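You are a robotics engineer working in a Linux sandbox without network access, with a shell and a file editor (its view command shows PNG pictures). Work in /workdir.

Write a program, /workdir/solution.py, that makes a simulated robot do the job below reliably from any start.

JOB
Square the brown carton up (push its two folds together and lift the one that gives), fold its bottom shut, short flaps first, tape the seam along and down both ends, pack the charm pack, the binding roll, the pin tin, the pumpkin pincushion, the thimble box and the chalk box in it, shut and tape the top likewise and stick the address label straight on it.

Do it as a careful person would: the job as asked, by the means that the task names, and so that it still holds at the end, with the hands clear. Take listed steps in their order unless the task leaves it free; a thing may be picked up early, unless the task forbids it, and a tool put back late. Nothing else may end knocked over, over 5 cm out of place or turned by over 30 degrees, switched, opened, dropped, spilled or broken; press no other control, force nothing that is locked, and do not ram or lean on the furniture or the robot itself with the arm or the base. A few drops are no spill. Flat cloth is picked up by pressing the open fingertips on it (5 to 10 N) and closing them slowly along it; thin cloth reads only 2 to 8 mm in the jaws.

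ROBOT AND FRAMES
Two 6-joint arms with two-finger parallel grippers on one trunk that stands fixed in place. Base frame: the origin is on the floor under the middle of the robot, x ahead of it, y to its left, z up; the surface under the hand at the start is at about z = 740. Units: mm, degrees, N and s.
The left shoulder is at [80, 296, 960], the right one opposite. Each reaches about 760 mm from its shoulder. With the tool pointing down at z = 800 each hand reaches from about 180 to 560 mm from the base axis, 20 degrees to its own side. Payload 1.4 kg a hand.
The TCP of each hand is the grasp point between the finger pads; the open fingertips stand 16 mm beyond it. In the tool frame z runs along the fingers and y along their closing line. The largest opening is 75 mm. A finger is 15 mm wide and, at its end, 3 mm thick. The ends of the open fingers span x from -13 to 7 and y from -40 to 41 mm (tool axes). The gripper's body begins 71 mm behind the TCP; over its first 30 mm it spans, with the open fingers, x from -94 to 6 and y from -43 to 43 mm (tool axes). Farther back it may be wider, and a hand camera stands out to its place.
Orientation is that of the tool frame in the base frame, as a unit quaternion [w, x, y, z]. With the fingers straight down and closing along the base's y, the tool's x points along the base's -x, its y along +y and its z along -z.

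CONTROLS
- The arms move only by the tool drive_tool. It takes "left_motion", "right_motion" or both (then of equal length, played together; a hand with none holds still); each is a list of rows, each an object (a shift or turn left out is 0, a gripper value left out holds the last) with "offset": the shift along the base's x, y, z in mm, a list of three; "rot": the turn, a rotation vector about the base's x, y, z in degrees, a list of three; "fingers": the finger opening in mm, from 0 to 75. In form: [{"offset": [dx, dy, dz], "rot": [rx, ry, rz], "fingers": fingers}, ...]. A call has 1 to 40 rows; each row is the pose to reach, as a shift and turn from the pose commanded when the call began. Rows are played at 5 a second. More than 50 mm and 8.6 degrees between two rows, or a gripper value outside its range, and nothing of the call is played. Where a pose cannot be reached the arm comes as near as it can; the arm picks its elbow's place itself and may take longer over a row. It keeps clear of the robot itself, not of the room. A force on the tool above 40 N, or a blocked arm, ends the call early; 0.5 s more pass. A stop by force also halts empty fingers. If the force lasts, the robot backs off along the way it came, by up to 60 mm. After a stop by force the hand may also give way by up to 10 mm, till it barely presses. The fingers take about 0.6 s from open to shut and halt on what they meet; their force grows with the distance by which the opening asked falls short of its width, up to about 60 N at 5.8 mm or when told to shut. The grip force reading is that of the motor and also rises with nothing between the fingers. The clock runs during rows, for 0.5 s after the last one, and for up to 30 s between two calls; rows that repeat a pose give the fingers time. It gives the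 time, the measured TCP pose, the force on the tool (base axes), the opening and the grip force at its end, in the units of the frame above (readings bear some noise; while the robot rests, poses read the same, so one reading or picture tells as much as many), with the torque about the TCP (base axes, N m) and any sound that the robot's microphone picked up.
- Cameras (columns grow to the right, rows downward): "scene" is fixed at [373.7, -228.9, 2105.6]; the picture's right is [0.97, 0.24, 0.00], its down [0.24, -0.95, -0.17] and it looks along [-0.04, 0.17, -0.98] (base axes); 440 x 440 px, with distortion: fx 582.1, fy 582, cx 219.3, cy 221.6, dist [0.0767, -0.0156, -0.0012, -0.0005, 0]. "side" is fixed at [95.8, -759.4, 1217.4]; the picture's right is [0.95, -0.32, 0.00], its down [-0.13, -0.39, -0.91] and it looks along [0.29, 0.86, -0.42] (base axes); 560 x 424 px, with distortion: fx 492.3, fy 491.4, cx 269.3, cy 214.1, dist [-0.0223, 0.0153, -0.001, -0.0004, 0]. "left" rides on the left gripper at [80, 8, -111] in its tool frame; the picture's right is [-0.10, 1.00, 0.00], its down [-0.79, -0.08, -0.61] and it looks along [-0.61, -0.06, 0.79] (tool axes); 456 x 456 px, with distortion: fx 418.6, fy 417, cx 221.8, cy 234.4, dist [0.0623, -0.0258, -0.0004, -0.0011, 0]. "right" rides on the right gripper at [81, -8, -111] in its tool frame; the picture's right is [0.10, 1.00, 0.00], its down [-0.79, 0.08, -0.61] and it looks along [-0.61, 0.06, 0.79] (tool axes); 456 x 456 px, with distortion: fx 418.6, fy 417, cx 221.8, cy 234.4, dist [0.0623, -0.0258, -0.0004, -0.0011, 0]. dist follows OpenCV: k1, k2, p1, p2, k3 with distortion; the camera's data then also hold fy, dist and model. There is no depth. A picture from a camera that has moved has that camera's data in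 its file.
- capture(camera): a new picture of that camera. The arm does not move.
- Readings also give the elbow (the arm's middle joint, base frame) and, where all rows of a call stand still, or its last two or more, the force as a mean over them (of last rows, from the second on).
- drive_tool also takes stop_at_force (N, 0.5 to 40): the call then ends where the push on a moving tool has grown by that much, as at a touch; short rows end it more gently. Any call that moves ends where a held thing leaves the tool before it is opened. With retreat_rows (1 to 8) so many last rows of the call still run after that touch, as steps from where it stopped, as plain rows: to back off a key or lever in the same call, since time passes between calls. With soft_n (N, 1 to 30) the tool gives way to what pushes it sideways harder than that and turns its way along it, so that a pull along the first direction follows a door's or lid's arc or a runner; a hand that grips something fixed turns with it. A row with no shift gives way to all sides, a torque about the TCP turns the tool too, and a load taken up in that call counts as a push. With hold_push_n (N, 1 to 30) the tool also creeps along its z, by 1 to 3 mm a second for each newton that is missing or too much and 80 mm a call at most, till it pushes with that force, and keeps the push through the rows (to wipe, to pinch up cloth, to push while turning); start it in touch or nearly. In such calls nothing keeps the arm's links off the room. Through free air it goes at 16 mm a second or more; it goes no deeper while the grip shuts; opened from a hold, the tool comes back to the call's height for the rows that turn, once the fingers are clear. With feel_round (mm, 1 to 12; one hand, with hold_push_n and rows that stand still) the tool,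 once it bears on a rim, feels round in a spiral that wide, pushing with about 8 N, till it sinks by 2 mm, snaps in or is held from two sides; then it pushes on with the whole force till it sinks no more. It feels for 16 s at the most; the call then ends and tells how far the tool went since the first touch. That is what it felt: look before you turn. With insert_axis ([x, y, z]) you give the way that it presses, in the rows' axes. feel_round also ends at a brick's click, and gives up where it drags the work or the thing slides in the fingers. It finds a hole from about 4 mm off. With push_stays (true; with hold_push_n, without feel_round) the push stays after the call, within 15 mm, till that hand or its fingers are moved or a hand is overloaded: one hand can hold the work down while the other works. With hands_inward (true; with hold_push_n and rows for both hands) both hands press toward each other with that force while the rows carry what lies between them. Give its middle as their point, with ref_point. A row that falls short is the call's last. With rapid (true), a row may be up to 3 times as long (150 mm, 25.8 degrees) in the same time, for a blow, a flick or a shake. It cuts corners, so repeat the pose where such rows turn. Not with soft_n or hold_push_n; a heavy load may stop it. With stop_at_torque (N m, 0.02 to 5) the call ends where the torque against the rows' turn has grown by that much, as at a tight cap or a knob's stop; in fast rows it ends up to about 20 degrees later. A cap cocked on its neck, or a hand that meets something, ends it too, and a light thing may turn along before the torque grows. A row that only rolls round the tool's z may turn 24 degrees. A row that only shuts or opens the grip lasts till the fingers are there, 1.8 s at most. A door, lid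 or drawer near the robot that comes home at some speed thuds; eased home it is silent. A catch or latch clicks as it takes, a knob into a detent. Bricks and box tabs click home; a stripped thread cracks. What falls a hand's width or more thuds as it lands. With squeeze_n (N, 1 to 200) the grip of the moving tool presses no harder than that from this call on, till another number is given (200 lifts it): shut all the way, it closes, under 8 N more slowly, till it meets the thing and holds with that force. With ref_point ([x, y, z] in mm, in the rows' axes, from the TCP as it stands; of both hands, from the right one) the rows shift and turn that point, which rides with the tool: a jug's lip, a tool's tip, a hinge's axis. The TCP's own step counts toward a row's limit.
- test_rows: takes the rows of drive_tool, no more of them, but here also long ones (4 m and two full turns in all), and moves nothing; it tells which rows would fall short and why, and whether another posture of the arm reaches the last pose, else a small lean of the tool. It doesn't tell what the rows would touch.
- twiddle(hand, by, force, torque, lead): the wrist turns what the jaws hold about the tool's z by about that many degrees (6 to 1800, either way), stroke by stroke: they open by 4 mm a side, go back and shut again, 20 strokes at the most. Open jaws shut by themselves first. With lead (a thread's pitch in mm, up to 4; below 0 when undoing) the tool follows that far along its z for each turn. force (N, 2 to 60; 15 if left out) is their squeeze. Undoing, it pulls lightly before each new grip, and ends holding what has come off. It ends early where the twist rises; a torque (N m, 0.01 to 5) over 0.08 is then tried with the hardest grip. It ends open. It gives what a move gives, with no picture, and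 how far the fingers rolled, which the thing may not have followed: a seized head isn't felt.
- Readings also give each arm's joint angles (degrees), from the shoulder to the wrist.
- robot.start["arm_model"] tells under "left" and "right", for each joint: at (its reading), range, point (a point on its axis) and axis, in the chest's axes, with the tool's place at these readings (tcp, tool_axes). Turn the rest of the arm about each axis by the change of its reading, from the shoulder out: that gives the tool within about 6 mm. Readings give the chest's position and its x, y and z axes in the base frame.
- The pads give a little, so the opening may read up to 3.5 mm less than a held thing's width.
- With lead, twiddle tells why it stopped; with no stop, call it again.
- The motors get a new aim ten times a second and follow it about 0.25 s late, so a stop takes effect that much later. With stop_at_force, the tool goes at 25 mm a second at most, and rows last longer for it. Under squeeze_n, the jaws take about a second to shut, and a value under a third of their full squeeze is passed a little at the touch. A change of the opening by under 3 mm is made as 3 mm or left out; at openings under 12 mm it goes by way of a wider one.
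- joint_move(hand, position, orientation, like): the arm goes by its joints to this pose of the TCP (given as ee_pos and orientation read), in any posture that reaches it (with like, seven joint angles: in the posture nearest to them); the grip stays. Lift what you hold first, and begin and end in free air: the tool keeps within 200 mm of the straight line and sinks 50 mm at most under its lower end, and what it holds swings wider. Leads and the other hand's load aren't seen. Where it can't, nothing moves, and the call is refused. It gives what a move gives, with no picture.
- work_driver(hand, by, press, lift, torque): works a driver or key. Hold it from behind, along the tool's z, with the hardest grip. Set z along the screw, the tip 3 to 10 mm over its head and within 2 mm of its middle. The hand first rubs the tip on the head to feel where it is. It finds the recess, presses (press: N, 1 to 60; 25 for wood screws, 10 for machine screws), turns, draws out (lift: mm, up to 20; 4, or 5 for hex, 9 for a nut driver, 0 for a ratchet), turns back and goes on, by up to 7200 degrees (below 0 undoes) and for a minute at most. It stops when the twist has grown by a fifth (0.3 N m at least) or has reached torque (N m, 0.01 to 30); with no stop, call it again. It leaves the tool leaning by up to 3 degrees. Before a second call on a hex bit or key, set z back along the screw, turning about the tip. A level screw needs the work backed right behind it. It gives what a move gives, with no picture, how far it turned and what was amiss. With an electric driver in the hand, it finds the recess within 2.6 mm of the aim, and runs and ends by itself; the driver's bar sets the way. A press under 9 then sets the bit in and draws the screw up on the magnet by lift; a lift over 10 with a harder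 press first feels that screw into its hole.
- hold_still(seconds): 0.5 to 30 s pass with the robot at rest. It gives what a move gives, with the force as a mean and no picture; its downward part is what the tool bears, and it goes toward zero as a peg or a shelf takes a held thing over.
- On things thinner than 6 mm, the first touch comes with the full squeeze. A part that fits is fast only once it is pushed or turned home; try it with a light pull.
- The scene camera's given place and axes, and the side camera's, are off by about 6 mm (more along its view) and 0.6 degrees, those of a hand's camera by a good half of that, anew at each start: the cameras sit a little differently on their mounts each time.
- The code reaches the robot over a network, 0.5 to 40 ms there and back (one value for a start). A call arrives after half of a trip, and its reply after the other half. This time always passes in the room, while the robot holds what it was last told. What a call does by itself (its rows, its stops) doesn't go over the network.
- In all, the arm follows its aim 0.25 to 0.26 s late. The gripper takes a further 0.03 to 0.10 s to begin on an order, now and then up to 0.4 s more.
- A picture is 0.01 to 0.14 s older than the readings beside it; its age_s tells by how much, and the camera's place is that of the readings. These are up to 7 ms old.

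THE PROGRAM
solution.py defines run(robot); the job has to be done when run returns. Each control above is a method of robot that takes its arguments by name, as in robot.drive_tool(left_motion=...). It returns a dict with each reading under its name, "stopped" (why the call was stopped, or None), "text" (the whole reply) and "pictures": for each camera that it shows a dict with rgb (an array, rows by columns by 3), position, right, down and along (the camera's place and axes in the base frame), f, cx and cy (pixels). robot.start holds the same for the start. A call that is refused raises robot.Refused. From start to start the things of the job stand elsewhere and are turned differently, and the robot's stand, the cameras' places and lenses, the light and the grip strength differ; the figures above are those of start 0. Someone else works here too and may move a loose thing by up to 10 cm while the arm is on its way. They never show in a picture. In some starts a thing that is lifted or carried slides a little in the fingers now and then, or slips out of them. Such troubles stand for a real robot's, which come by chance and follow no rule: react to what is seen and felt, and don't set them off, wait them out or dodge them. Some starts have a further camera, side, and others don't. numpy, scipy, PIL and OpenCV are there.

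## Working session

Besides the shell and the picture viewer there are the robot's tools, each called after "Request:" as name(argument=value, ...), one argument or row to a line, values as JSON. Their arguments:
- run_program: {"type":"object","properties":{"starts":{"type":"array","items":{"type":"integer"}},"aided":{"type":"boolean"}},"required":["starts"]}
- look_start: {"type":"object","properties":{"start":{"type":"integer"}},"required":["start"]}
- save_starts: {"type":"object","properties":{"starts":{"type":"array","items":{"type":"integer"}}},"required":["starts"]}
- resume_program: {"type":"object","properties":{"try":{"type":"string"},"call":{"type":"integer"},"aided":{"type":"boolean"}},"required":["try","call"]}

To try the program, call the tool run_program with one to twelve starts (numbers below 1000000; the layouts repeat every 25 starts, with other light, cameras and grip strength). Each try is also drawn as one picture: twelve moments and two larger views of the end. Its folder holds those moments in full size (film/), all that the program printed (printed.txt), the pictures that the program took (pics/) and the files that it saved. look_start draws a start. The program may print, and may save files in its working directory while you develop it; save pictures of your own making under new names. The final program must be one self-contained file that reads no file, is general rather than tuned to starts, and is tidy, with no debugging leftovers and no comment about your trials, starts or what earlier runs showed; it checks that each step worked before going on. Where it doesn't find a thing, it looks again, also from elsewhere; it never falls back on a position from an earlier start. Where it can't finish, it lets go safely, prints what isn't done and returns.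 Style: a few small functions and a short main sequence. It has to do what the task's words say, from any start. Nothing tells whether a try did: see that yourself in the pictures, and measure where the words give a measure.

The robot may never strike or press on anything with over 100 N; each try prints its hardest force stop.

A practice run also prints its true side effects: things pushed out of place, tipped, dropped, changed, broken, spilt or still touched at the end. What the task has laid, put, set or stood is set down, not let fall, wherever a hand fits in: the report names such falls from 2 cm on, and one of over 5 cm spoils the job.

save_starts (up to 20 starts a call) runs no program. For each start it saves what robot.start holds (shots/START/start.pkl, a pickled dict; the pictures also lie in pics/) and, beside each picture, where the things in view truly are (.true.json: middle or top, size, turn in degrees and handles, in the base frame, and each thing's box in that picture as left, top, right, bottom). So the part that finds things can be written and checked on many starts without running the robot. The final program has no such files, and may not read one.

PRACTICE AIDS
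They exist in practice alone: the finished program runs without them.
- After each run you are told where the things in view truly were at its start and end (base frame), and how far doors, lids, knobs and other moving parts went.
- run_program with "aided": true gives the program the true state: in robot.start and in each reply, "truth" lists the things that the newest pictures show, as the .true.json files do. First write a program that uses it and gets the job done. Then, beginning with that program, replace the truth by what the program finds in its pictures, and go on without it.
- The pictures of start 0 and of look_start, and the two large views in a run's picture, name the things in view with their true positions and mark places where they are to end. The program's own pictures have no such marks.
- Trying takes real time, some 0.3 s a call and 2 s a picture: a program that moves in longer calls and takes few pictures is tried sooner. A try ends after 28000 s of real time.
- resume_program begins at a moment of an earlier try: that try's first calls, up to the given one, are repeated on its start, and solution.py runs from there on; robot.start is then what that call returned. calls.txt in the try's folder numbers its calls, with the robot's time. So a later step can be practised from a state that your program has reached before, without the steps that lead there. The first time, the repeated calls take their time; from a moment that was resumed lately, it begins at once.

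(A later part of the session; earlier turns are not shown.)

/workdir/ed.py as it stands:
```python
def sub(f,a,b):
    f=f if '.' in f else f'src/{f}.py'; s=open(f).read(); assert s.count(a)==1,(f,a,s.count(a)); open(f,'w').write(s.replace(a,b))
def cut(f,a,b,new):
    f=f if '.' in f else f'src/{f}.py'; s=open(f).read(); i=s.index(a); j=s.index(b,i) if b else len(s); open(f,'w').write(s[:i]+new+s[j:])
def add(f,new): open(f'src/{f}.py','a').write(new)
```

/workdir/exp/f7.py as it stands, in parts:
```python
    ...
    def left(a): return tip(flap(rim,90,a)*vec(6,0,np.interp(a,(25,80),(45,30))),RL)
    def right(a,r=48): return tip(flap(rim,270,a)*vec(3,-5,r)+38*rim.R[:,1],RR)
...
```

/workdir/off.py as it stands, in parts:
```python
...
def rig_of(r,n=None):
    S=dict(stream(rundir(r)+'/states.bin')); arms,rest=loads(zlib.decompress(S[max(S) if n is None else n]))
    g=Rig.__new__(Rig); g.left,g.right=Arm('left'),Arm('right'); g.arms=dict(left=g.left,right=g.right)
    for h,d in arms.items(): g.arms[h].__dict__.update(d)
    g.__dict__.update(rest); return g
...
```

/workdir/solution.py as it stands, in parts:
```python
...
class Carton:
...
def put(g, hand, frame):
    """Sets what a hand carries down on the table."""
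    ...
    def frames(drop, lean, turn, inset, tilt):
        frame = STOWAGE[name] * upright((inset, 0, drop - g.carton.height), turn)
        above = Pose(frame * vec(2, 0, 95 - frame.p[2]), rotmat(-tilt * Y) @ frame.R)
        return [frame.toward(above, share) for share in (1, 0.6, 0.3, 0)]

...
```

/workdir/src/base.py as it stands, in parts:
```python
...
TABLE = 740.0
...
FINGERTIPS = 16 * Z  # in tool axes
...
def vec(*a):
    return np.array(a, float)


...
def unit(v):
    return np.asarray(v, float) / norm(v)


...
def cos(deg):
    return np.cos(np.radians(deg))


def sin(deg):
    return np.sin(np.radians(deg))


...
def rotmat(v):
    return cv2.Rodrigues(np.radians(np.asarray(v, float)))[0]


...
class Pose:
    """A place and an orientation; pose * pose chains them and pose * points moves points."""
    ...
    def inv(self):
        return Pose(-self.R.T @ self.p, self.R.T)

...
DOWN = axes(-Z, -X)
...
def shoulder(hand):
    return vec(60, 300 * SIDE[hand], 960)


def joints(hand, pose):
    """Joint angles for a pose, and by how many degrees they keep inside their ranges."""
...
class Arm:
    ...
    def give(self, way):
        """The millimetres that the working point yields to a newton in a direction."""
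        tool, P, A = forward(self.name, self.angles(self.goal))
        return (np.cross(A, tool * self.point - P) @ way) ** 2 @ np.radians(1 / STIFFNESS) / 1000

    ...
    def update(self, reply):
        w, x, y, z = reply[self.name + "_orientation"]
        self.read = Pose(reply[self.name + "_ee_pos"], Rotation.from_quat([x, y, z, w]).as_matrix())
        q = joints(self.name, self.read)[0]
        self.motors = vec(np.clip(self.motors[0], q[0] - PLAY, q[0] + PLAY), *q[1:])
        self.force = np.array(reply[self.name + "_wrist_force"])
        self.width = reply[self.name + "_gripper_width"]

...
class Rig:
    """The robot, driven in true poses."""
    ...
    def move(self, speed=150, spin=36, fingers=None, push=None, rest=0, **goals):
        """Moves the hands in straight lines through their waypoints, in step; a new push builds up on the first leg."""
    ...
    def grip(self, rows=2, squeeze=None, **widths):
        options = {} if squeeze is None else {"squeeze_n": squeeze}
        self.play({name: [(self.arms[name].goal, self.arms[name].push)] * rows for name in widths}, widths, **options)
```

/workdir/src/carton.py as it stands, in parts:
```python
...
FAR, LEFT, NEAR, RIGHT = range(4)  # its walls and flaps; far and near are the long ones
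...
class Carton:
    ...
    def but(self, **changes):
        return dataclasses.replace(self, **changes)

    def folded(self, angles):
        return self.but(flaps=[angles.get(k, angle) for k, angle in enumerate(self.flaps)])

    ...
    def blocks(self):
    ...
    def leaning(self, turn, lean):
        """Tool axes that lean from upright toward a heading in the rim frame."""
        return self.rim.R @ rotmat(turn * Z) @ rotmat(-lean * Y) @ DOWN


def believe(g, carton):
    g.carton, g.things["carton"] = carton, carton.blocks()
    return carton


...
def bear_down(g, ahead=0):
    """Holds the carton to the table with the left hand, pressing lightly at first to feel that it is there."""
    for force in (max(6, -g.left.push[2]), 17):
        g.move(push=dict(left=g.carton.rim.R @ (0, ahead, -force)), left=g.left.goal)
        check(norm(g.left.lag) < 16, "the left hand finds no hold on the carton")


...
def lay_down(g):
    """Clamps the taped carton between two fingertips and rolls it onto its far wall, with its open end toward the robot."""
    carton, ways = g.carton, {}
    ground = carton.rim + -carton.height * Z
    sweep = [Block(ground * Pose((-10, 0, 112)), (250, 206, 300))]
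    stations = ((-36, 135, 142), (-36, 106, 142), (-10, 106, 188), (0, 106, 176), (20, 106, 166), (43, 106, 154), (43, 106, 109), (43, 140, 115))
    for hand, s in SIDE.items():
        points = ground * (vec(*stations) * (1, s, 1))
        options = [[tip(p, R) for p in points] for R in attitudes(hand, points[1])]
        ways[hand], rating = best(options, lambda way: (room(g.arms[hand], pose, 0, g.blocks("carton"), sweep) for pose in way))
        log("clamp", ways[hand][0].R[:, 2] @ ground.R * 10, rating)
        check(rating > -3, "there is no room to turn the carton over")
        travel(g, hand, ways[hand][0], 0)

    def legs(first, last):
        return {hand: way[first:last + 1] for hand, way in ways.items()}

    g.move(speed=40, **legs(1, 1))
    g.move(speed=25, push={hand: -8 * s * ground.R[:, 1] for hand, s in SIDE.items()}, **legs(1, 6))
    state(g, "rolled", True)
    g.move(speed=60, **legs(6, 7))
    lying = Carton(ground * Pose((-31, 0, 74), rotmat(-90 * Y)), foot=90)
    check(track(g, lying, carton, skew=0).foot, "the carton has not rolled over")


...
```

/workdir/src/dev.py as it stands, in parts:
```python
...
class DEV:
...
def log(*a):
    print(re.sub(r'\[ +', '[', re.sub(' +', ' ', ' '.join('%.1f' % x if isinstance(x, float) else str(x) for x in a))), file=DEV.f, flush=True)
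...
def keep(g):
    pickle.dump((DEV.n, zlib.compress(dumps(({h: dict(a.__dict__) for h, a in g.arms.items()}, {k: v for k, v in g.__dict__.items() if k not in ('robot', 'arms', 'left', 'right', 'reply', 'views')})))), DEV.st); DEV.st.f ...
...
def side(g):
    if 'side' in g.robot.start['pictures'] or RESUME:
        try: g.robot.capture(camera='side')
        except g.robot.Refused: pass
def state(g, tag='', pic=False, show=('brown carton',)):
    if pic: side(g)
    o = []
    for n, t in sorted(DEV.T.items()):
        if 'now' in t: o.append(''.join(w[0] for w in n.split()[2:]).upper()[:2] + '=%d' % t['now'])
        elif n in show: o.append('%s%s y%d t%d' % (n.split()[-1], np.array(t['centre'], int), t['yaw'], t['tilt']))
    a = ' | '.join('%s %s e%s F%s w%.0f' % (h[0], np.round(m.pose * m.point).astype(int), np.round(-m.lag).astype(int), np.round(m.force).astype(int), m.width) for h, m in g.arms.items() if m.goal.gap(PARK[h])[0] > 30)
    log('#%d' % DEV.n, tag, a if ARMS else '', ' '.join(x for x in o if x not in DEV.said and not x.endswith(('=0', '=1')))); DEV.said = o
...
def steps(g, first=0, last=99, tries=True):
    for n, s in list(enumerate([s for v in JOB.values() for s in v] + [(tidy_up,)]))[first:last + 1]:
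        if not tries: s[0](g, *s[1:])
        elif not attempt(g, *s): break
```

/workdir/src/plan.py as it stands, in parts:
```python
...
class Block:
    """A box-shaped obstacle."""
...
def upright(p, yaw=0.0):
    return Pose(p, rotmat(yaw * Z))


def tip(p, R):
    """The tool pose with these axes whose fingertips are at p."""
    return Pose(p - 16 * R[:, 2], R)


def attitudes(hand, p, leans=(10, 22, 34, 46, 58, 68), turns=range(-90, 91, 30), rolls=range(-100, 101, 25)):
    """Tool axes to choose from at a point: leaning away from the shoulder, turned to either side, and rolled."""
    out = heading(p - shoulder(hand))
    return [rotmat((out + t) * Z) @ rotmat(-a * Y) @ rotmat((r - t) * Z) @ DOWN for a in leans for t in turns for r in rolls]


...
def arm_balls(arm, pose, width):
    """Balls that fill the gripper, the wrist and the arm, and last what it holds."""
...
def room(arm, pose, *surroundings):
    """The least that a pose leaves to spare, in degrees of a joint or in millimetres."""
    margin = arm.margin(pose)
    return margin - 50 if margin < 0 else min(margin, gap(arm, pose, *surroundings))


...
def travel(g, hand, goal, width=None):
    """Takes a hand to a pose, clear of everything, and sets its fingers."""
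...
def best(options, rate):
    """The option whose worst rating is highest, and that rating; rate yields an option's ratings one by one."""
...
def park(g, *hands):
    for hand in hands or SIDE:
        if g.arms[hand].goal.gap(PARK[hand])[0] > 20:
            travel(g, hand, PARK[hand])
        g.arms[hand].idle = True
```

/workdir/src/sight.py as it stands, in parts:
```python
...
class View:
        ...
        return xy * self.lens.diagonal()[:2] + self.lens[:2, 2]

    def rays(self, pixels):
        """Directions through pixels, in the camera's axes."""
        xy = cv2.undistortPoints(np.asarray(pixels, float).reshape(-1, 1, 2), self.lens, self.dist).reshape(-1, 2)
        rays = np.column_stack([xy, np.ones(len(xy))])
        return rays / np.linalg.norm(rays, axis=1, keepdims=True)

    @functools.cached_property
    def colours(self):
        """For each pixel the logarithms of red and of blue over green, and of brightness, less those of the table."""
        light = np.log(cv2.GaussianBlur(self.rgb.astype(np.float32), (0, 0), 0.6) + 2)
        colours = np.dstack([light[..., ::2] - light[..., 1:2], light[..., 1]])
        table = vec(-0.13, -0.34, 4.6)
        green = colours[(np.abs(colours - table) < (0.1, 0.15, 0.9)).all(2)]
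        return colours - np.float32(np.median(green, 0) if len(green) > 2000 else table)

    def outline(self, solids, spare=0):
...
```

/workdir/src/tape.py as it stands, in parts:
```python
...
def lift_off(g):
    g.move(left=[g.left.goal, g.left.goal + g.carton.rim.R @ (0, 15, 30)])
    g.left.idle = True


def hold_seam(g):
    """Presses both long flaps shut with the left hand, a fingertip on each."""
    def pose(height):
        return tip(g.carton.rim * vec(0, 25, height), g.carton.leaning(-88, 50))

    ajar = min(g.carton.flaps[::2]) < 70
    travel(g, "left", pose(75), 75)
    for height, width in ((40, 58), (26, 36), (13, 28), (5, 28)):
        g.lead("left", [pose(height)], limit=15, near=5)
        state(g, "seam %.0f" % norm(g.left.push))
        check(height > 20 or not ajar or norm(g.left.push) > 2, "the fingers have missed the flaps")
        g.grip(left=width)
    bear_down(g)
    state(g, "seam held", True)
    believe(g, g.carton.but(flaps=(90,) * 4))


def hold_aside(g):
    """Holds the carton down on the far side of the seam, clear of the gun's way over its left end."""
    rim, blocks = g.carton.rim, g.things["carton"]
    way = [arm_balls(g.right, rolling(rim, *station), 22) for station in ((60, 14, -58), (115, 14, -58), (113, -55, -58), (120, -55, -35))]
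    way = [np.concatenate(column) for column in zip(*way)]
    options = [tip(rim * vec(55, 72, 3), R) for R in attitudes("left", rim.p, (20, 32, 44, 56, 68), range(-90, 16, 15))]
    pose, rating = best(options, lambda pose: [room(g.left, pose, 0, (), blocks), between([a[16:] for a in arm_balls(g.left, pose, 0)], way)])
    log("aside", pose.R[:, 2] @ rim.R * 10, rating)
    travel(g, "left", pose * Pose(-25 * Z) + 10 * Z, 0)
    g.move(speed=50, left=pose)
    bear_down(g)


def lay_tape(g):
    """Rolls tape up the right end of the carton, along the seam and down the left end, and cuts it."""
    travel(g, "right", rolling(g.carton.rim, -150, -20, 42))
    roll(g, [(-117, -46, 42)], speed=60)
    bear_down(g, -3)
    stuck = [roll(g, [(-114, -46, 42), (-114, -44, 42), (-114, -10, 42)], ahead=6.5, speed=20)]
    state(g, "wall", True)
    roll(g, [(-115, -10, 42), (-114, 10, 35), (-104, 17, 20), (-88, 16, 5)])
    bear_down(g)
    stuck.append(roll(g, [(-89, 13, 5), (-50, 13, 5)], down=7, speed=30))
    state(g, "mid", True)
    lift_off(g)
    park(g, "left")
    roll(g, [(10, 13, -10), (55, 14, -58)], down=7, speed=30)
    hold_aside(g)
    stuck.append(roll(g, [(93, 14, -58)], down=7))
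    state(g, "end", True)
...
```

```bash
cd /workdir; sed -n 1,30p exp/u5.py; cat > exp/x1.py <<'E'

def run(robot):
    g = Rig(robot); arm = g.left
    try:
        lift_off(g); g.move(left=g.left.goal + 60 * Z); believe(g, g.carton.folded({0: 30, 2: 30}))
        for pitch, tilt in ((0, 0), (30, 0), (40, 0), (46, 0), (-25, 0), (0, 15), (0, 30), (0, 45), (0, 55), (25, 15), (25, 30), (25, 45), (38, 25), (-20, 15), (-20, 30), (-10, 42)):
            R0 = rotmat(tilt * X) @ rotmat(-pitch * Y) @ DOWN
            R1 = rotmat(-tilt * X) @ rotmat(-pitch * Y) @ DOWN
            opts = [tip(vec(x, y, TABLE + 3), rotmat(a * Z) @ R) for x, y in ((490, 20), (520, -20), (440, 260), (520, 230), (380, 280)) for a in range(0, 360, 20) for R in (R0, R1)]
            pose, r = best(opts, lambda p: [room(arm, p, 0, g.blocks())])
            if r < 3: log(pitch, tilt, 'no room', r); continue
            travel(g, 'left', pose + 30 * Z, 0); g.move(speed=60, left=pose)
            way = unit((pose.p - shoulder('left')) * (X + Y)); P = []
            for f in (0, 4, -4):
                g.move(push=dict(left=f * way - 12 * Z), left=pose); P.append((arm.pose * FINGERTIPS) @ way)
            log(pitch, tilt, 'swing %.0f free %.0f' % (P[1] - P[2], 8 * arm.give(way)), 'z %.1f' % ((arm.pose * FINGERTIPS)[2] - TABLE))
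            g.move(left=[pose, pose + 40 * Z])
    except Failed as e: log('FAILED', e)
E
./mk exp/x1.py @081_3:427
```

```text
def run(robot):
    g = dev0(robot); B={h:g.arms[h].goal for h in SIDE}; P={h:g.arms[h].push*8/4 for h in SIDE}
    N=vec(cos(22),sin(22),0)
    def at(x,z,out=0): return {h:B[h]+((z-80)*Z+(x+10)*N-unit(P[h])*out) for h in SIDE}
    def st(tag):
        snap(g,'side',tag=tag)
    x0,z0=-10,80
    for (x,z),R,x1,z1 in(((-36,142),179,-20,109),((-42,108),151,-60,105)):
        g.move(**at(x0,z0)); g.move(**way(at(x0,z0,10),at(x,z,10),at(x,z)),speed=50)
        g.move(**at(x,z),push=P); st('clamp')
        g.move(**at(x1,R+9),push=P,speed=25,rest=2); st('up')
        g.move(**way(at(x1+10,R-3),at(x1+30,R*.93),at(x1+53,R*.86)),push=P,speed=25); st('over')
        x0,z0=x1+53,z1
        g.move(**at(x0,z0),push=P,speed=25); st('down')
    g.move(**at(x0,z0)); g.move(**at(x0,z0,40)); st('off')
    keep(g)
runs/081_start3
```

Request:
resume_program(
  try="081_start3",
  call=427,
)

```text
start 3: the program ran to its end; ended at 1044 s after 99 calls; force stops 0; side effects: order gun is still touched; picture: runs/083_start3/film.png
truly, at the start (base frame, mm): brown carton middle [498.0, -175.0, 742.0], turned -90.0 degrees; charm pack middle [384.0, 23.0, 752.0], turned -13.0 degrees; brown carton inside top [453.0, -175.0, 813.0], turned -90.0 degrees; binding roll middle [478.0, 148.0, 759.0], turned -145.0 degrees; pin tin middle [574.0, -16.0, 750.0], turned -160.0 degrees; pumpkin pincushion middle [458.0, -25.0, 756.0], turned -83.0 degrees; thimble box middle [363.0, 166.0, 756.0], turned 77.0 degrees; chalk box middle [592.0, 70.0, 750.0], turned 57.0 degrees; address label middle [681.0, 55.0, 815.0], turned -90.0 degrees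; brown carton front bottom flap middle [412.0, -175.0, 742.0], turned to 0.0 degrees (shut 90.0, open 0.0); brown carton left bottom flap middle [416.0, -145.0, 748.0], turned to 0.0 degrees (shut 90.0, open 0.0); brown carton back bottom flap middle [412.0, -315.0, 751.0], turned to 0.0 degrees (shut 90.0, open 0.0); brown carton right bottom flap middle [415.0, -345.0, 744.0], turned to -0.0 degrees (shut 90.0, open 0.0); brown carton left wall middle [498.0, -145.0, 748.0], turned to 2.0 degrees (shut 90.0, open 0.0); brown carton back wall middle [498.0, -315.0, 751.0], turned to 178.0 degrees (shut 90.0, open 0.0); brown carton right wall middle [498.0, -345.0, 744.0], turned to 2.0 degrees (shut 90.0, open 0.0)
truly, at the end (base frame, mm): brown carton middle [396.0, -240.0, 861.0], turned -57.0 degrees; charm pack middle [384.0, 23.0, 752.0], turned -13.0 degrees; brown carton inside top [456.0, -201.0, 906.0], turned -57.0 degrees; binding roll middle [478.0, 148.0, 759.0], turned -145.0 degrees; pin tin middle [324.0, -37.0, 750.0], turned -159.0 degrees; pumpkin pincushion middle [399.0, 114.0, 756.0], turned -47.0 degrees; thimble box middle [363.0, 166.0, 756.0], turned 77.0 degrees; chalk box middle [592.0, 70.0, 750.0], turned 57.0 degrees; address label middle [681.0, 55.0, 815.0], turned -90.0 degrees; red tape gun middle [511.0, -524.0, 835.0], turned 40.0 degrees; swift arm middle [518.0, -693.0, 748.0], turned 0.0 degrees; swift arm middle [518.0, -755.0, 748.0], turned 0.0 degrees; upper swift foot middle [518.0, -820.0, 750.0], turned 0.0 degrees; brown carton right wall middle [512.0, -286.0, 861.0], turned to 89.9 degrees (shut 90.0, open 0.0); brown carton right top flap middle [512.0, -286.0, 779.0], turned to 0.0 degrees (shut 90.0, open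 0.0); brown carton right bottom flap middle [492.0, -256.0, 910.0], turned to 86.9 degrees (shut 90.0, open 0.0)
truly, parts that move: brown carton front bottom flap turns from 90 (shut) to 0 (open) degrees: 0 at the start, 0 to 90.3 on the way, 52 at the end; brown carton left bottom flap turns from 90 (shut) to 0 (open) degrees: 0 at the start, 0 to 90 on the way, 86.9 at the end; brown carton back bottom flap turns from 90 (shut) to 0 (open) degrees: 0 at the start, 0 to 90.3 on the way, 51.8 at the end; brown carton right bottom flap turns from 90 (shut) to 0 (open) degrees: -0 at the start, -0 to 90 on the way, 86.9 at the end; brown carton left wall turns from 90 (shut) to 0 (open) degrees: 2 at the start, 2 to 89.9 on the way, 89.9 at the end; brown carton back wall turns from 90 (shut) to 0 (open) degrees: 178 at the start, 90.1 to 178 on the way, 90.1 at the end; brown carton right wall turns from 90 (shut) to 0 (open) degrees: 2 at the start, 2 to 89.9 on the way, 89.9 at the end; brown carton right top flap turns from 90 (shut) to 0 (open) degrees: 0 at the start, 0 to 0 on the way, 0 at the end
```

```bash
cd /workdir; ./lg
```

```text
== runs/083_start3/
0 0 swing 78 free 76 z -13.7
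30 0 swing 79 free 71 z -39.0
40 0 swing 71 free 63 z -49.9
46 0 swing 67 free 58 z -57.2
-25 0 swing 61 free 57 z -36.6
0 15 swing 74 free 70 z -28.1
0 30 swing 64 free 59 z -34.1
0 45 swing 51 free 48 z -42.7
0 55 swing 43 free 40 z -50.7
25 15 swing 74 free 71 z -32.5
25 30 swing 0 free 54 z 3.4
25 45 swing 1 free 42 z 1.8
38 25 swing 62 free 55 z -49.1
-20 15 swing 63 free 57 z -34.6
-20 30 swing 56 free 50 z -40.1
-10 42 swing 52 free 47 z -41.9
```

```bash
cd /workdir; python3 - <<'E'
from ed import *
sub('exp/x1.py','((490, 20), (520, -20), (440, 260), (520, 230), (380, 280))','((490, 20), (520, -20), (480, 60), (530, 20), (455, -10))')
sub('exp/x1.py','((0, 0), (30, 0), (40, 0), (46, 0), (-25, 0), (0, 15), (0, 30), (0, 45), (0, 55), (25, 15), (25, 30), (25, 45), (38, 25), (-20, 15), (-20, 30), (-10, 42))','((10, 0), (38, 0), (42, 0), (46, 0), (-25, 0), (0, 15), (0, 30), (0, 45), (0, 55), (25, 15), (35, 25), (45, 25), (35, 40), (20, 55), (-20, 15), (-20, 30), (-10, 42))')
E
./mk exp/x1.py @081_3:427; grep -n "tip(\|axes(" exp/u1.py exp/u3.py exp/u4.py | head
```

```text
runs/081_start3
exp/u1.py:11:        R[h],v=best(attitudes(h,spot(h,0,80)),lambda R:(room(g.arms[h],tip(spot(h,0,z),R),0,[],disc) for z in(80,140))); log(h,v,R[h][:,2]@rim.R,R[h][:,0]@rim.R)
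exp/u1.py:12:    def at(out,z): return {h:tip(spot(h,out,z),R[h]) for h in SIDE}
exp/u3.py:14:        def hold(deep,a=0,up=0): return Pose((-121,0,72),rotmat(a*Y)) * tip(vec(deep,0,up), axes(vec(cos(sig),sin(sig),0), cam*vec(-sin(sig),cos(sig),0)))
exp/u4.py:5:        RL=rim.R@rotmat((8+20*abs(sin(a)))*X)@rotmat(a*Y)@axes(-Y,-Z)
exp/u4.py:6:        return dict(left=tip(spot('left',out,z,x),RL),right=tip(spot('right',out,z,x+5),RR))
```

Request:
resume_program(
  try="081_start3",
  call=427,
)

```text
start 3: the program ran to its end; ended at 1069 s after 105 calls; force stops 0; side effects: order gun is still touched; picture: runs/084_start3/film.png
truly, at the start (base frame, mm): brown carton middle [498.0, -175.0, 742.0], turned -90.0 degrees; charm pack middle [384.0, 23.0, 752.0], turned -13.0 degrees; brown carton inside top [453.0, -175.0, 813.0], turned -90.0 degrees; binding roll middle [478.0, 148.0, 759.0], turned -145.0 degrees; pin tin middle [574.0, -16.0, 750.0], turned -160.0 degrees; pumpkin pincushion middle [458.0, -25.0, 756.0], turned -83.0 degrees; thimble box middle [363.0, 166.0, 756.0], turned 77.0 degrees; chalk box middle [592.0, 70.0, 750.0], turned 57.0 degrees; address label middle [681.0, 55.0, 815.0], turned -90.0 degrees; brown carton front bottom flap middle [412.0, -175.0, 742.0], turned to 0.0 degrees (shut 90.0, open 0.0); brown carton left bottom flap middle [416.0, -145.0, 748.0], turned to 0.0 degrees (shut 90.0, open 0.0); brown carton back bottom flap middle [412.0, -315.0, 751.0], turned to 0.0 degrees (shut 90.0, open 0.0); brown carton right bottom flap middle [415.0, -345.0, 744.0], turned to -0.0 degrees (shut 90.0, open 0.0); brown carton left wall middle [498.0, -145.0, 748.0], turned to 2.0 degrees (shut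 90.0, open 0.0); brown carton back wall middle [498.0, -315.0, 751.0], turned to 178.0 degrees (shut 90.0, open 0.0); brown carton right wall middle [498.0, -345.0, 744.0], turned to 2.0 degrees (shut 90.0, open 0.0)
truly, at the end (base frame, mm): brown carton middle [396.0, -239.0, 861.0], turned -57.0 degrees; charm pack middle [384.0, 23.0, 752.0], turned -13.0 degrees; brown carton inside top [456.0, -201.0, 906.0], turned -57.0 degrees; binding roll middle [478.0, 148.0, 759.0], turned -145.0 degrees; pin tin middle [324.0, -37.0, 750.0], turned -159.0 degrees; pumpkin pincushion middle [399.0, 114.0, 756.0], turned -47.0 degrees; thimble box middle [363.0, 166.0, 756.0], turned 77.0 degrees; chalk box middle [592.0, 70.0, 750.0], turned 57.0 degrees; address label middle [681.0, 55.0, 815.0], turned -90.0 degrees; red tape gun middle [511.0, -524.0, 836.0], turned 40.0 degrees; brown carton back top flap middle [516.0, -162.0, 775.0], turned to 0.7 degrees (shut 90.0, open 0.0); brown carton left top flap middle [402.0, -116.0, 779.0], turned to 1.2 degrees (shut 90.0, open 0.0); swift arm middle [518.0, -693.0, 748.0], turned 0.0 degrees; brown carton back wall middle [517.0, -162.0, 861.0], turned to 90.1 degrees (shut 90.0, open 0.0); brown carton left wall middle [401.0, -115.0, 861.0], turned to 89.9 degrees (shut 90.0, open 0.0); brown carton left bottom flap middle [420.0, -145.0, 910.0], turned to 86.9 degrees (shut 90.0, open 0.0)
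truly, parts that move: brown carton front bottom flap turns from 90 (shut) to 0 (open) degrees: 0 at the start, 0 to 90.3 on the way, 51.9 at the end; brown carton left bottom flap turns from 90 (shut) to 0 (open) degrees: 0 at the start, 0 to 90 on the way, 86.9 at the end; brown carton back bottom flap turns from 90 (shut) to 0 (open) degrees: 0 at the start, 0 to 90.3 on the way, 51.9 at the end; brown carton right bottom flap turns from 90 (shut) to 0 (open) degrees: -0 at the start, -0 to 90 on the way, 86.9 at the end; brown carton left wall turns from 90 (shut) to 0 (open) degrees: 2 at the start, 2 to 89.9 on the way, 89.9 at the end; brown carton back wall turns from 90 (shut) to 0 (open) degrees: 178 at the start, 90.1 to 178 on the way, 90.1 at the end; brown carton right wall turns from 90 (shut) to 0 (open) degrees: 2 at the start, 2 to 2 on the way, 2 at the end; brown carton left top flap turns from 90 (shut) to 0 (open) degrees: 1.2 at the start, 1.2 to 1.2 on the way, 1.2 at the end
```

```bash
cd /workdir; ./lg
```

```text
== runs/084_start3/
10 0 swing 0 free 71 z 2.2
38 0 swing 1 free 62 z 3.5
42 0 swing 2 free 58 z 4.0
46 0 swing 2 free 55 z 4.0
-25 0 swing 0 free 52 z 5.9
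0 15 swing 1 free 70 z 1.4
0 30 swing 0 free 56 z 3.4
0 45 swing 1 free 43 z 1.0
0 55 swing 1 free 33 z -0.1
25 15 swing -0 free 66 z 4.2
35 25 swing 2 free 54 z 3.0
45 25 swing 0 free 52 z 6.9
35 40 swing 2 free 45 z 2.2
20 55 swing 1 free 33 z 1.0
-20 15 swing 0 free 53 z 5.9
-20 30 swing -0 free 47 z 5.5
-10 42 swing 2 free 43 z 1.2
```

```bash
cd /workdir; python3 - <<'E'
from ed import *
sub('tape','''    def pose(height):
        return tip(g.carton.rim * vec(0, 25, height), g.carton.leaning(-88, 50))
''','''    def pose(height, lean=50):
        return tip(g.carton.rim * vec(0, 32, height), g.carton.leaning(-88, lean))
''')
sub('tape','''        g.grip(left=width)
    bear_down(g)''','''        g.grip(left=width)
    g.move(push=dict(left=g.left.push - 3 * Z), left=pose(5, 32))
    bear_down(g)''')
sub('tape','''range(-90, 16, 15))]
''','''range(-90, 16, 15)) if -R[2, 2] > cos(36)]
''')
sub('tape','(20, 32, 44, 56, 68)','(15, 25, 35)')
sub('tape','''    bear_down(g, -3)
''','''    bear_down(g, -4)
''')
sub('tape','''    state(g, "wall", True)
''','''    state(g, "wall", True)
    believe(g, g.carton.but(rim=g.carton.rim * Pose(-g.right.lag @ g.carton.rim.R * Y)))
''')
sub('exp/x1.py','for f in (0, 4, -4)','for f in (0, 6, -6)')
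sub('exp/x1.py','- 12 * Z','- 8 * Z')
sub('exp/x1.py','8 * arm.give','12 * arm.give')
sub('exp/x1.py','''    except Failed as e: log('FAILED', e)''','''        globals().update(ARMS=True); believe(g, g.carton.folded({0: 50, 2: 50})); hold_seam(g); log('LAY', DEV.n); log(lay_tape(g))
    except Failed as e: log('FAILED', e); side(g)
    keep(g)''')
E
./mk exp/x1.py @081_3:427
```

```text
runs/081_start3
```

Request:
resume_program(
  try="081_start3",
  call=427,
  aided=true,
)

```text
start 3: the program ran to its end; ended at 1146 s after 140 calls; force stops 0; side effects: order gun is still touched; picture: runs/085_start3/film.png
truly, at the start (base frame, mm): brown carton middle [498.0, -175.0, 742.0], turned -90.0 degrees; charm pack middle [384.0, 23.0, 752.0], turned -13.0 degrees; brown carton inside top [453.0, -175.0, 813.0], turned -90.0 degrees; binding roll middle [478.0, 148.0, 759.0], turned -145.0 degrees; pin tin middle [574.0, -16.0, 750.0], turned -160.0 degrees; pumpkin pincushion middle [458.0, -25.0, 756.0], turned -83.0 degrees; thimble box middle [363.0, 166.0, 756.0], turned 77.0 degrees; chalk box middle [592.0, 70.0, 750.0], turned 57.0 degrees; address label middle [681.0, 55.0, 815.0], turned -90.0 degrees; brown carton front bottom flap middle [412.0, -175.0, 742.0], turned to 0.0 degrees (shut 90.0, open 0.0); brown carton left bottom flap middle [416.0, -145.0, 748.0], turned to 0.0 degrees (shut 90.0, open 0.0); brown carton back bottom flap middle [412.0, -315.0, 751.0], turned to 0.0 degrees (shut 90.0, open 0.0); brown carton right bottom flap middle [415.0, -345.0, 744.0], turned to -0.0 degrees (shut 90.0, open 0.0); brown carton left wall middle [498.0, -145.0, 748.0], turned to 2.0 degrees (shut 90.0, open 0.0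); brown carton back wall middle [498.0, -315.0, 751.0], turned to 178.0 degrees (shut 90.0, open 0.0); brown carton right wall middle [498.0, -345.0, 744.0], turned to 2.0 degrees (shut 90.0, open 0.0)
truly, at the end (base frame, mm): brown carton middle [396.0, -239.0, 861.0], turned -57.0 degrees; charm pack middle [384.0, 23.0, 752.0], turned -13.0 degrees; brown carton inside top [456.0, -201.0, 906.0], turned -57.0 degrees; binding roll middle [478.0, 148.0, 759.0], turned -145.0 degrees; pin tin middle [324.0, -37.0, 750.0], turned -159.0 degrees; pumpkin pincushion middle [399.0, 114.0, 756.0], turned -47.0 degrees; thimble box middle [363.0, 166.0, 756.0], turned 77.0 degrees; chalk box middle [592.0, 70.0, 750.0], turned 57.0 degrees; address label middle [681.0, 55.0, 815.0], turned -90.0 degrees; red tape gun middle [378.0, -82.0, 1039.0], turned -57.0 degrees; brown carton left bottom flap middle [421.0, -145.0, 908.0], turned to 90.0 degrees (shut 90.0, open 0.0); brown carton left wall middle [402.0, -115.0, 861.0], turned to 89.9 degrees (shut 90.0, open 0.0); brown carton front bottom flap middle [426.0, -220.0, 912.0], turned to 90.3 degrees (shut 90.0, open 0.0); brown carton back bottom flap middle [487.0, -181.0, 912.0], turned to 90.2 degrees (shut 90.0, open 0.0); brown carton back wall middle [517.0, -162.0, 861.0], turned to 90.1 degrees (shut 90.0, open 0.0); brown carton left top flap middle [402.0, -116.0, 779.0], turned to 1.2 degrees (shut 90.0, open 0.0)
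truly, parts that move: brown carton front bottom flap turns from 90 (shut) to 0 (open) degrees: 0 at the start, 0 to 90.4 on the way, 90.3 at the end; brown carton left bottom flap turns from 90 (shut) to 0 (open) degrees: 0 at the start, 0 to 90 on the way, 90 at the end; brown carton back bottom flap turns from 90 (shut) to 0 (open) degrees: 0 at the start, 0 to 90.3 on the way, 90.2 at the end; brown carton right bottom flap turns from 90 (shut) to 0 (open) degrees: -0 at the start, -0 to 90 on the way, 90 at the end; brown carton left wall turns from 90 (shut) to 0 (open) degrees: 2 at the start, 2 to 89.9 on the way, 89.9 at the end; brown carton back wall turns from 90 (shut) to 0 (open) degrees: 178 at the start, 90.1 to 178 on the way, 90.1 at the end; brown carton right wall turns from 90 (shut) to 0 (open) degrees: 2 at the start, 2 to 89.9 on the way, 89.9 at the end; brown carton left top flap turns from 90 (shut) to 0 (open) degrees: 1.2 at the start, 1.2 to 1.2 on the way, 1.2 at the end
```

```bash
cd /workdir; ./lg; ./crop '*side' 130 0 400 330 1.1 3 0
```

```text
== runs/085_start3/
10 0 swing 25 free 107 z 2.8
38 0 swing -1 free 93 z 4.8
42 0 swing -1 free 88 z 5.3
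46 0 swing -0 free 82 z 5.4
-25 0 swing 1 free 77 z 5.4
0 15 swing 14 free 104 z 1.2
0 30 swing -0 free 84 z 2.8
0 45 swing -0 free 64 z 1.5
0 55 swing 1 free 50 z 0.8
25 15 swing -0 free 99 z 4.4
35 25 swing -0 free 82 z 4.8
45 25 swing -0 free 79 z 6.6
35 40 swing 1 free 68 z 2.9
20 55 swing 1 free 50 z 1.8
-20 15 swing 0 free 80 z 5.4
-20 30 swing -0 free 71 z 5.2
-10 42 swing -0 free 64 z 2.8
#534 seam 0 l [437 -172 955] e[2 1 3] F[2 -1 2] w75 | r [647 -470 841] e[4 -2 2] F[-1 0 -4] w22 
#538 seam 3 l [437 -175 942] e[1 -1 4] F[1 -1 3] w58 | r [647 -470 841] e[4 -2 2] F[0 1 -4] w22 
#542 seam 6 l [436 -174 927] e[1 -1 2] F[2 -3 6] w38 | r [647 -470 841] e[4 -2 2] F[1 0 -4] w22 
#545 seam 7 l [437 -174 921] e[2 -1 4] F[-1 -1 8] w28 | r [647 -470 841] e[4 -2 2] F[0 0 -3] w22 
#550 seam held l [440 -180 921] e[4 -6 4] F[1 0 15] w28 | r [647 -470 842] e[4 -2 3] F[1 0 -4] w22 carton[396 -240 861] y-57 t90 BB=90 BW=90 FB=90 LB=90 LW=89 RB=90
LAY 550
roll (-117, -46, 42) [-2 -119 -48] [-1 2 -4]
 #555 drive_tool None ['heard: rip, rip, rip']
roll (-114, -10, 42) [-0 -114 -16] [-0 -6 -6]
#556 wall l [440 -180 921] e[4 -7 4] F[-2 4 17] w28 | r [515 -296 896] e[0 0 -6] F[3 -6 -6] w22 
roll (-88, 16, 5) [1 -90 17] [1 -2 -4]
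 #560 drive_tool None ['heard: rip, rip']
roll (-50, 13, 5) [1 -63 14] [2 -3 3]
#561 mid l [439 -180 921] e[4 -7 4] F[-1 1 16] w28 | r [488 -253 926] e[8 -11 1] F[3 -1 3] w22 
 #562 drive_tool None ['heard: rip']
 #564 drive_tool None ['heard: rip, rip, rip, rip']
 #565 drive_tool None ['heard: rip, rip']
roll (55, 14, -58) [-8 48 12] [2 0 2]
aside [-1 -5.7 -8.2] -8.6
FAILED the left hand cannot get to [451 -89 959]
```

View /workdir/v/a.png

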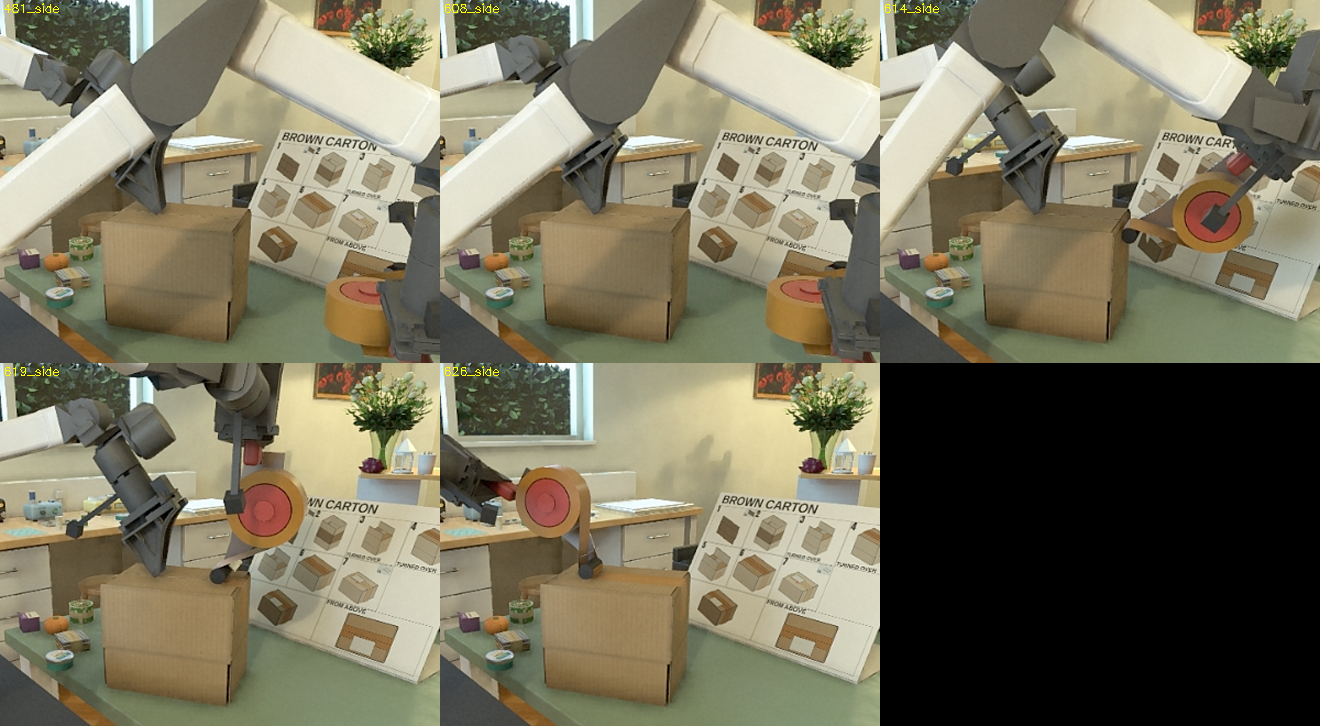

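```bash
cd /workdir; python3 - <<'E'
from ed import *
sub('plan','@functools.cache\ndef gripper_balls','''def sticks(R, normal):
    """Whether fingertips with these axes meet a face with their pads; the rest of a finger is slippery."""
    x, y, z = normal @ R
    return abs(x) < -0.9 * z and abs(y) < sin(55)


@functools.cache
def gripper_balls''')
sub('tape','(15, 25, 35), range(-90, 16, 15)) if -R[2, 2] > cos(36)]','range(20, 66, 9), range(-90, 16, 15)) if sticks(R, Z)]')
sub('carton','for R in attitudes(hand, points[1])]','for R in attitudes(hand, points[1]) if sticks(R, s * ground.R[:, 1])]')
E
python3 - <<'E'
exec(open('/workdir/off.py').read())
g=rig_of('085_3',565)
def log(*a): print(*a)
def travel(*a): pass
g.move=lambda **k:0
def bear_down(g):pass
def state(*a):pass
def track(g,*c,**k): return c[0]
hold_aside(g); lay_down(g)
E
cat > exp/x1.py <<'E'

def run(robot):
    g = Rig(robot)
    try:
        globals().update(ARMS=True)
        g.move(push=dict(left=-12 * Z), left=tip(g.carton.rim * vec(0, 28, 5), g.carton.leaning(-88, 32))); bear_down(g)
        log(lay_tape(g))
        g.right.point = FINGERTIPS; park(g, "left"); put(g, "right", g.frames["gun"])
        track(g, g.carton, g.carton.folded({FAR: 50, NEAR: 50}), skew=1, bent=[FAR, NEAR]); side(g)
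        log('TAPED', DEV.n)
        steps(g, 10, 13, tries=False)
    except Failed as e: log('FAILED', e); side(g)
    keep(g)
E
./mk exp/x1.py @081_3:427
```

```text
aside [-5.3 -6.4 -5.6] 7.9310190162454965
clamp [-4.3 -8.2 -3.7] 28.87146437531453
clamp [ 4.   6.  -6.9] -60.476223212330964
runs/081_start3Traceback (most recent call last):
  File "<stdin>", line 9, in <module>
  File "<string>", line 1367, in lay_down
  File "<string>", line 35, in check
Failed: there is no room to turn the carton over
```

Request:
resume_program(
  try="081_start3",
  call=427,
  aided=true,
)

```text
start 3: the program ran to its end; ended at 938 s after 27 calls; force stops 0; side effects: order carton back bottom is still touched; order gun is still touched; picture: runs/086_start3/film.png
truly, at the start (base frame, mm): brown carton middle [498.0, -175.0, 742.0], turned -90.0 degrees; charm pack middle [384.0, 23.0, 752.0], turned -13.0 degrees; brown carton inside top [453.0, -175.0, 813.0], turned -90.0 degrees; binding roll middle [478.0, 148.0, 759.0], turned -145.0 degrees; pin tin middle [574.0, -16.0, 750.0], turned -160.0 degrees; pumpkin pincushion middle [458.0, -25.0, 756.0], turned -83.0 degrees; thimble box middle [363.0, 166.0, 756.0], turned 77.0 degrees; chalk box middle [592.0, 70.0, 750.0], turned 57.0 degrees; address label middle [681.0, 55.0, 815.0], turned -90.0 degrees; brown carton front bottom flap middle [412.0, -175.0, 742.0], turned to 0.0 degrees (shut 90.0, open 0.0); brown carton left bottom flap middle [416.0, -145.0, 748.0], turned to 0.0 degrees (shut 90.0, open 0.0); brown carton back bottom flap middle [412.0, -315.0, 751.0], turned to 0.0 degrees (shut 90.0, open 0.0); brown carton right bottom flap middle [415.0, -345.0, 744.0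], turned to -0.0 degrees (shut 90.0, open 0.0); brown carton left wall middle [498.0, -145.0, 748.0], turned to 2.0 degrees (shut 90.0, open 0.0); brown carton back wall middle [498.0, -315.0, 751.0], turned to 178.0 degrees (shut 90.0, open 0.0); brown carton right wall middle [498.0, -345.0, 744.0], turned to 2.0 degrees (shut 90.0, open 0.0)
truly, at the end (base frame, mm): brown carton middle [398.0, -232.0, 861.0], turned -60.0 degrees; charm pack middle [384.0, 23.0, 752.0], turned -13.0 degrees; brown carton inside top [460.0, -196.0, 906.0], turned -60.0 degrees; binding roll middle [478.0, 148.0, 759.0], turned -145.0 degrees; pin tin middle [324.0, -37.0, 750.0], turned -159.0 degrees; pumpkin pincushion middle [399.0, 114.0, 756.0], turned -47.0 degrees; thimble box middle [363.0, 166.0, 756.0], turned 77.0 degrees; chalk box middle [592.0, 70.0, 750.0], turned 57.0 degrees; address label middle [681.0, 55.0, 815.0], turned -90.0 degrees; brown carton left bottom flap middle [426.0, -139.0, 908.0], turned to 90.0 degrees (shut 90.0, open 0.0); red tape gun middle [346.0, -37.0, 1041.0], turned -58.0 degrees; brown carton back bottom flap middle [491.0, -178.0, 912.0], turned to 90.2 degrees (shut 90.0, open 0.0); brown carton left wall middle [408.0, -108.0, 861.0], turned to 89.8 degrees (shut 90.0, open 0.0); brown carton back wall middle [522.0, -160.0, 861.0], turned to 90.2 degrees (shut 90.0, open 0.0); brown carton front bottom flap middle [428.0, -214.0, 912.0], turned to 90.3 degrees (shut 90.0, open 0.0); brown carton left top flap middle [409.0, -109.0, 779.0], turned to 1.2 degrees (shut 90.0, open 0.0)
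truly, parts that move: brown carton front bottom flap turns from 90 (shut) to 0 (open) degrees: 0 at the start, 0 to 90.4 on the way, 90.3 at the end; brown carton left bottom flap turns from 90 (shut) to 0 (open) degrees: 0 at the start, 0 to 90 on the way, 90 at the end; brown carton back bottom flap turns from 90 (shut) to 0 (open) degrees: 0 at the start, 0 to 90.3 on the way, 90.2 at the end; brown carton right bottom flap turns from 90 (shut) to 0 (open) degrees: -0 at the start, -0 to 90 on the way, 90 at the end; brown carton left wall turns from 90 (shut) to 0 (open) degrees: 2 at the start, 2 to 89.9 on the way, 89.8 at the end; brown carton back wall turns from 90 (shut) to 0 (open) degrees: 178 at the start, 90.1 to 178 on the way, 90.2 at the end; brown carton right wall turns from 90 (shut) to 0 (open) degrees: 2 at the start, 2 to 89.8 on the way, 89.8 at the end; brown carton left top flap turns from 90 (shut) to 0 (open) degrees: 1.2 at the start, 1.2 to 1.2 on the way, 1.2 at the end
```

```bash
cd /workdir; ./lg mid; ./crop '*side' 130 0 400 330 1.1 3 2
```

```text
== runs/086_start3/
#441 mid l [443 -184 920] e[6 -8 3] F[1 -1 14] w29 | r [489 -254 925] e[8 -11 0] F[2 -1 3] w22 
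 #442 drive_tool None ['heard: rip']
 #443 drive_tool None ['heard: rip']
 #444 drive_tool None ['heard: rip, rip, rip, rip']
 #445 drive_tool None ['heard: rip, rip']
roll (55, 14, -58) [-7 48 12] [-0 -2 2]
aside [-5.3 -6.4 -5.6] 7.8
 #451 drive_tool None ['heard: rip']
roll (93, 14, -58) [-9 83 12] [-1 -3 3]
#452 end l [460 -110 920] e[0 0 5] F[0 1 17] w0 | r [401 -137 924] e[-2 -14 -2] F[1 -3 3] w22 carton[398 -232 861] y-60 t90
 #453 drive_tool None ['the left forearm leant on something, up to 6 N', 'heard: rip']
roll (117, -9, -58) [-6 103 14] [-1 -1 0]
FAILED the roller has left its way
```

View /workdir/v/a.png

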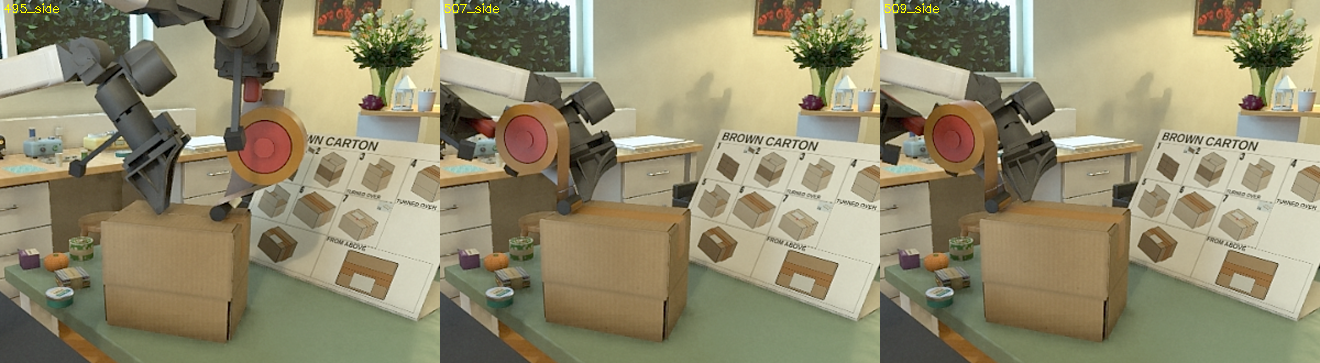

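```bash
cd /workdir; ./st 086_3 445 453; python3 - <<'E'
exec(open('/workdir/off.py').read())
for n in (452,453):
    g=rig_of('086_3',n); r=g.carton.rim.inv()
    A,B=arm_balls(g.left,g.left.pose,0),arm_balls(g.right,g.right.pose,22)
    D=cdist(A[0],B[0])-A[1][:,None]-B[1]
    for i in np.argsort(D.min(1))[:4]: j=D[i].argmin(); print(n,i,j,len(gripper_balls(0)),round(D[i,j]),np.round(r*A[0][i]),np.round(r*B[0][j]),B[1][j])
print(np.round(r*A[0][45:]).tolist(), np.round(g.left.q))
carton=g.carton
for dyaw in (0,-10):
  ground = (carton.rim + -carton.height * Z)*upright((0,0,0),dyaw)
  sweep = [Block(ground * Pose((-10, 0, 112)), (250, 206, 300))]
  stations = ((-36, 135, 142), (-36, 106, 142), (-10, 106, 188),(43, 106, 154), (43, 106, 109), (43, 140, 115))
  points = ground * (vec(*stations) * (1, -1, 1)); hand='right'
  options = [[tip(p, R) for p in points] for R in attitudes(hand, points[1],range(40,101,6),range(0,121,6),range(-170,180,10)) if sticks(R,-ground.R[:,1])]
  w, rating = best(options, lambda way: (room(g.arms[hand], pose, 0, g.blocks("carton"), sweep) for pose in way))
  print(dyaw,rating,np.round(w[0].R.T@ground.R,2).tolist(),np.round(joints(hand,w[1])[0]),np.round(joints(hand,w[4])[0]))
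E
```

```text
445 [181 692 62] e[0 -1 0] P[0 0 0] F[-1 -1 0] w28 | [-7 48 12] e[-7 -7 -2] P[0 0 -7] F[0 -2 2] w21
446 [181 693 63] e[0 -1 1] P[0 0 0] F[0 0 -1] w0 | [-7 48 12] e[-7 -7 -2] P[0 0 -7] F[1 0 2] w21
447 [70 88 28] e[2 0 2] P[0 0 0] F[-4 6 -2] w0 | [-7 48 12] e[-7 -7 -2] P[0 0 -7] F[0 -1 3] w21
448 [56 73 6] e[1 1 3] P[0 0 0] F[-2 2 0] w0 | [-7 48 12] e[-7 -7 -2] P[0 0 -7] F[-1 -1 2] w21
449 [56 72 6] e[1 0 3] P[0 0 -6] F[-1 3 7] w0 | [-7 48 12] e[-7 -7 -2] P[0 0 -7] F[-1 -1 3] w21
450 [55 73 8] e[0 1 5] P[0 0 -17] F[-1 2 18] w0 | [-6 49 12] e[-6 -6 -2] P[0 0 -7] F[0 0 3] w21
451 [55 72 8] e[0 0 5] P[0 0 -17] F[0 1 17] w0 | [-9 83 12] e[-9 -10 -2] P[0 0 -7] F[-1 -3 3] w21
452 [55 72 8] e[0 0 5] P[0 0 -17] F[0 1 17] w0 | [-9 83 12] e[-9 -10 -2] P[0 0 -7] F[-1 -3 3] w21
453 [55 72 8] e[0 0 5] P[0 0 -17] F[-1 0 18] w0 | [-6 103 14] e[-6 -14 23] P[0 0 0] F[-1 -1 0] w21
452 3 99 51 34 [51. 75.  9.] [-8. 87. 32.] 28.0
452 9 99 51 36 [59. 83. 20.] [-8. 87. 32.] 28.0
452 2 99 51 37 [54. 76.  6.] [-8. 87. 32.] 28.0
452 1 99 51 40 [57. 68. 11.] [-8. 87. 32.] 28.0
453 58 64 51 33 [ 72. 371. 188.] [  2. 328. 189.] 12.0
453 9 99 51 38 [59. 83. 20.] [ -5. 107.  35.] 28.0
453 3 99 51 40 [51. 75.  9.] [ -5. 107.  35.] 28.0
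453 15 99 51 40 [69. 92. 33.] [ -5. 107.  35.] 28.0
[[181.0, 159.0, 123.0], [126.0, 158.0, 82.0], [114.0, 173.0, 76.0], [102.0, 188.0, 70.0], [90.0, 202.0, 65.0], [71.0, 221.0, 55.0], [194.0, 126.0, 142.0], [209.0, 95.0, 163.0], [170.0, 174.0, 153.0], [162.0, 191.0, 184.0], [139.0, 236.0, 185.0], [117.0, 281.0, 186.0], [94.0, 326.0, 187.0], [72.0, 371.0, 188.0], [49.0, 417.0, 189.0], [30.0, 457.0, 161.0], [10.0, 497.0, 133.0], [-10.0, 536.0, 104.0], [-30.0, 576.0, 76.0]] [30. 56. 50. 40. 38. 19.]
0 -35.03566544401292 [[-0.66, -0.41, -0.62], [-0.62, 0.77, 0.16], [0.41, 0.49, -0.77]] [-13.  39.  74.  71.  50. -83.] [ -6.  55.  53.  71.  50. -74.]
-10 -20.69260308437856 [[-0.8, -0.26, -0.53], [-0.5, 0.79, 0.36], [0.33, 0.55, -0.77]] [-14.  39.  76.  71.  50. -64.] [ -9.  57.  51.  73.  50. -57.]
```

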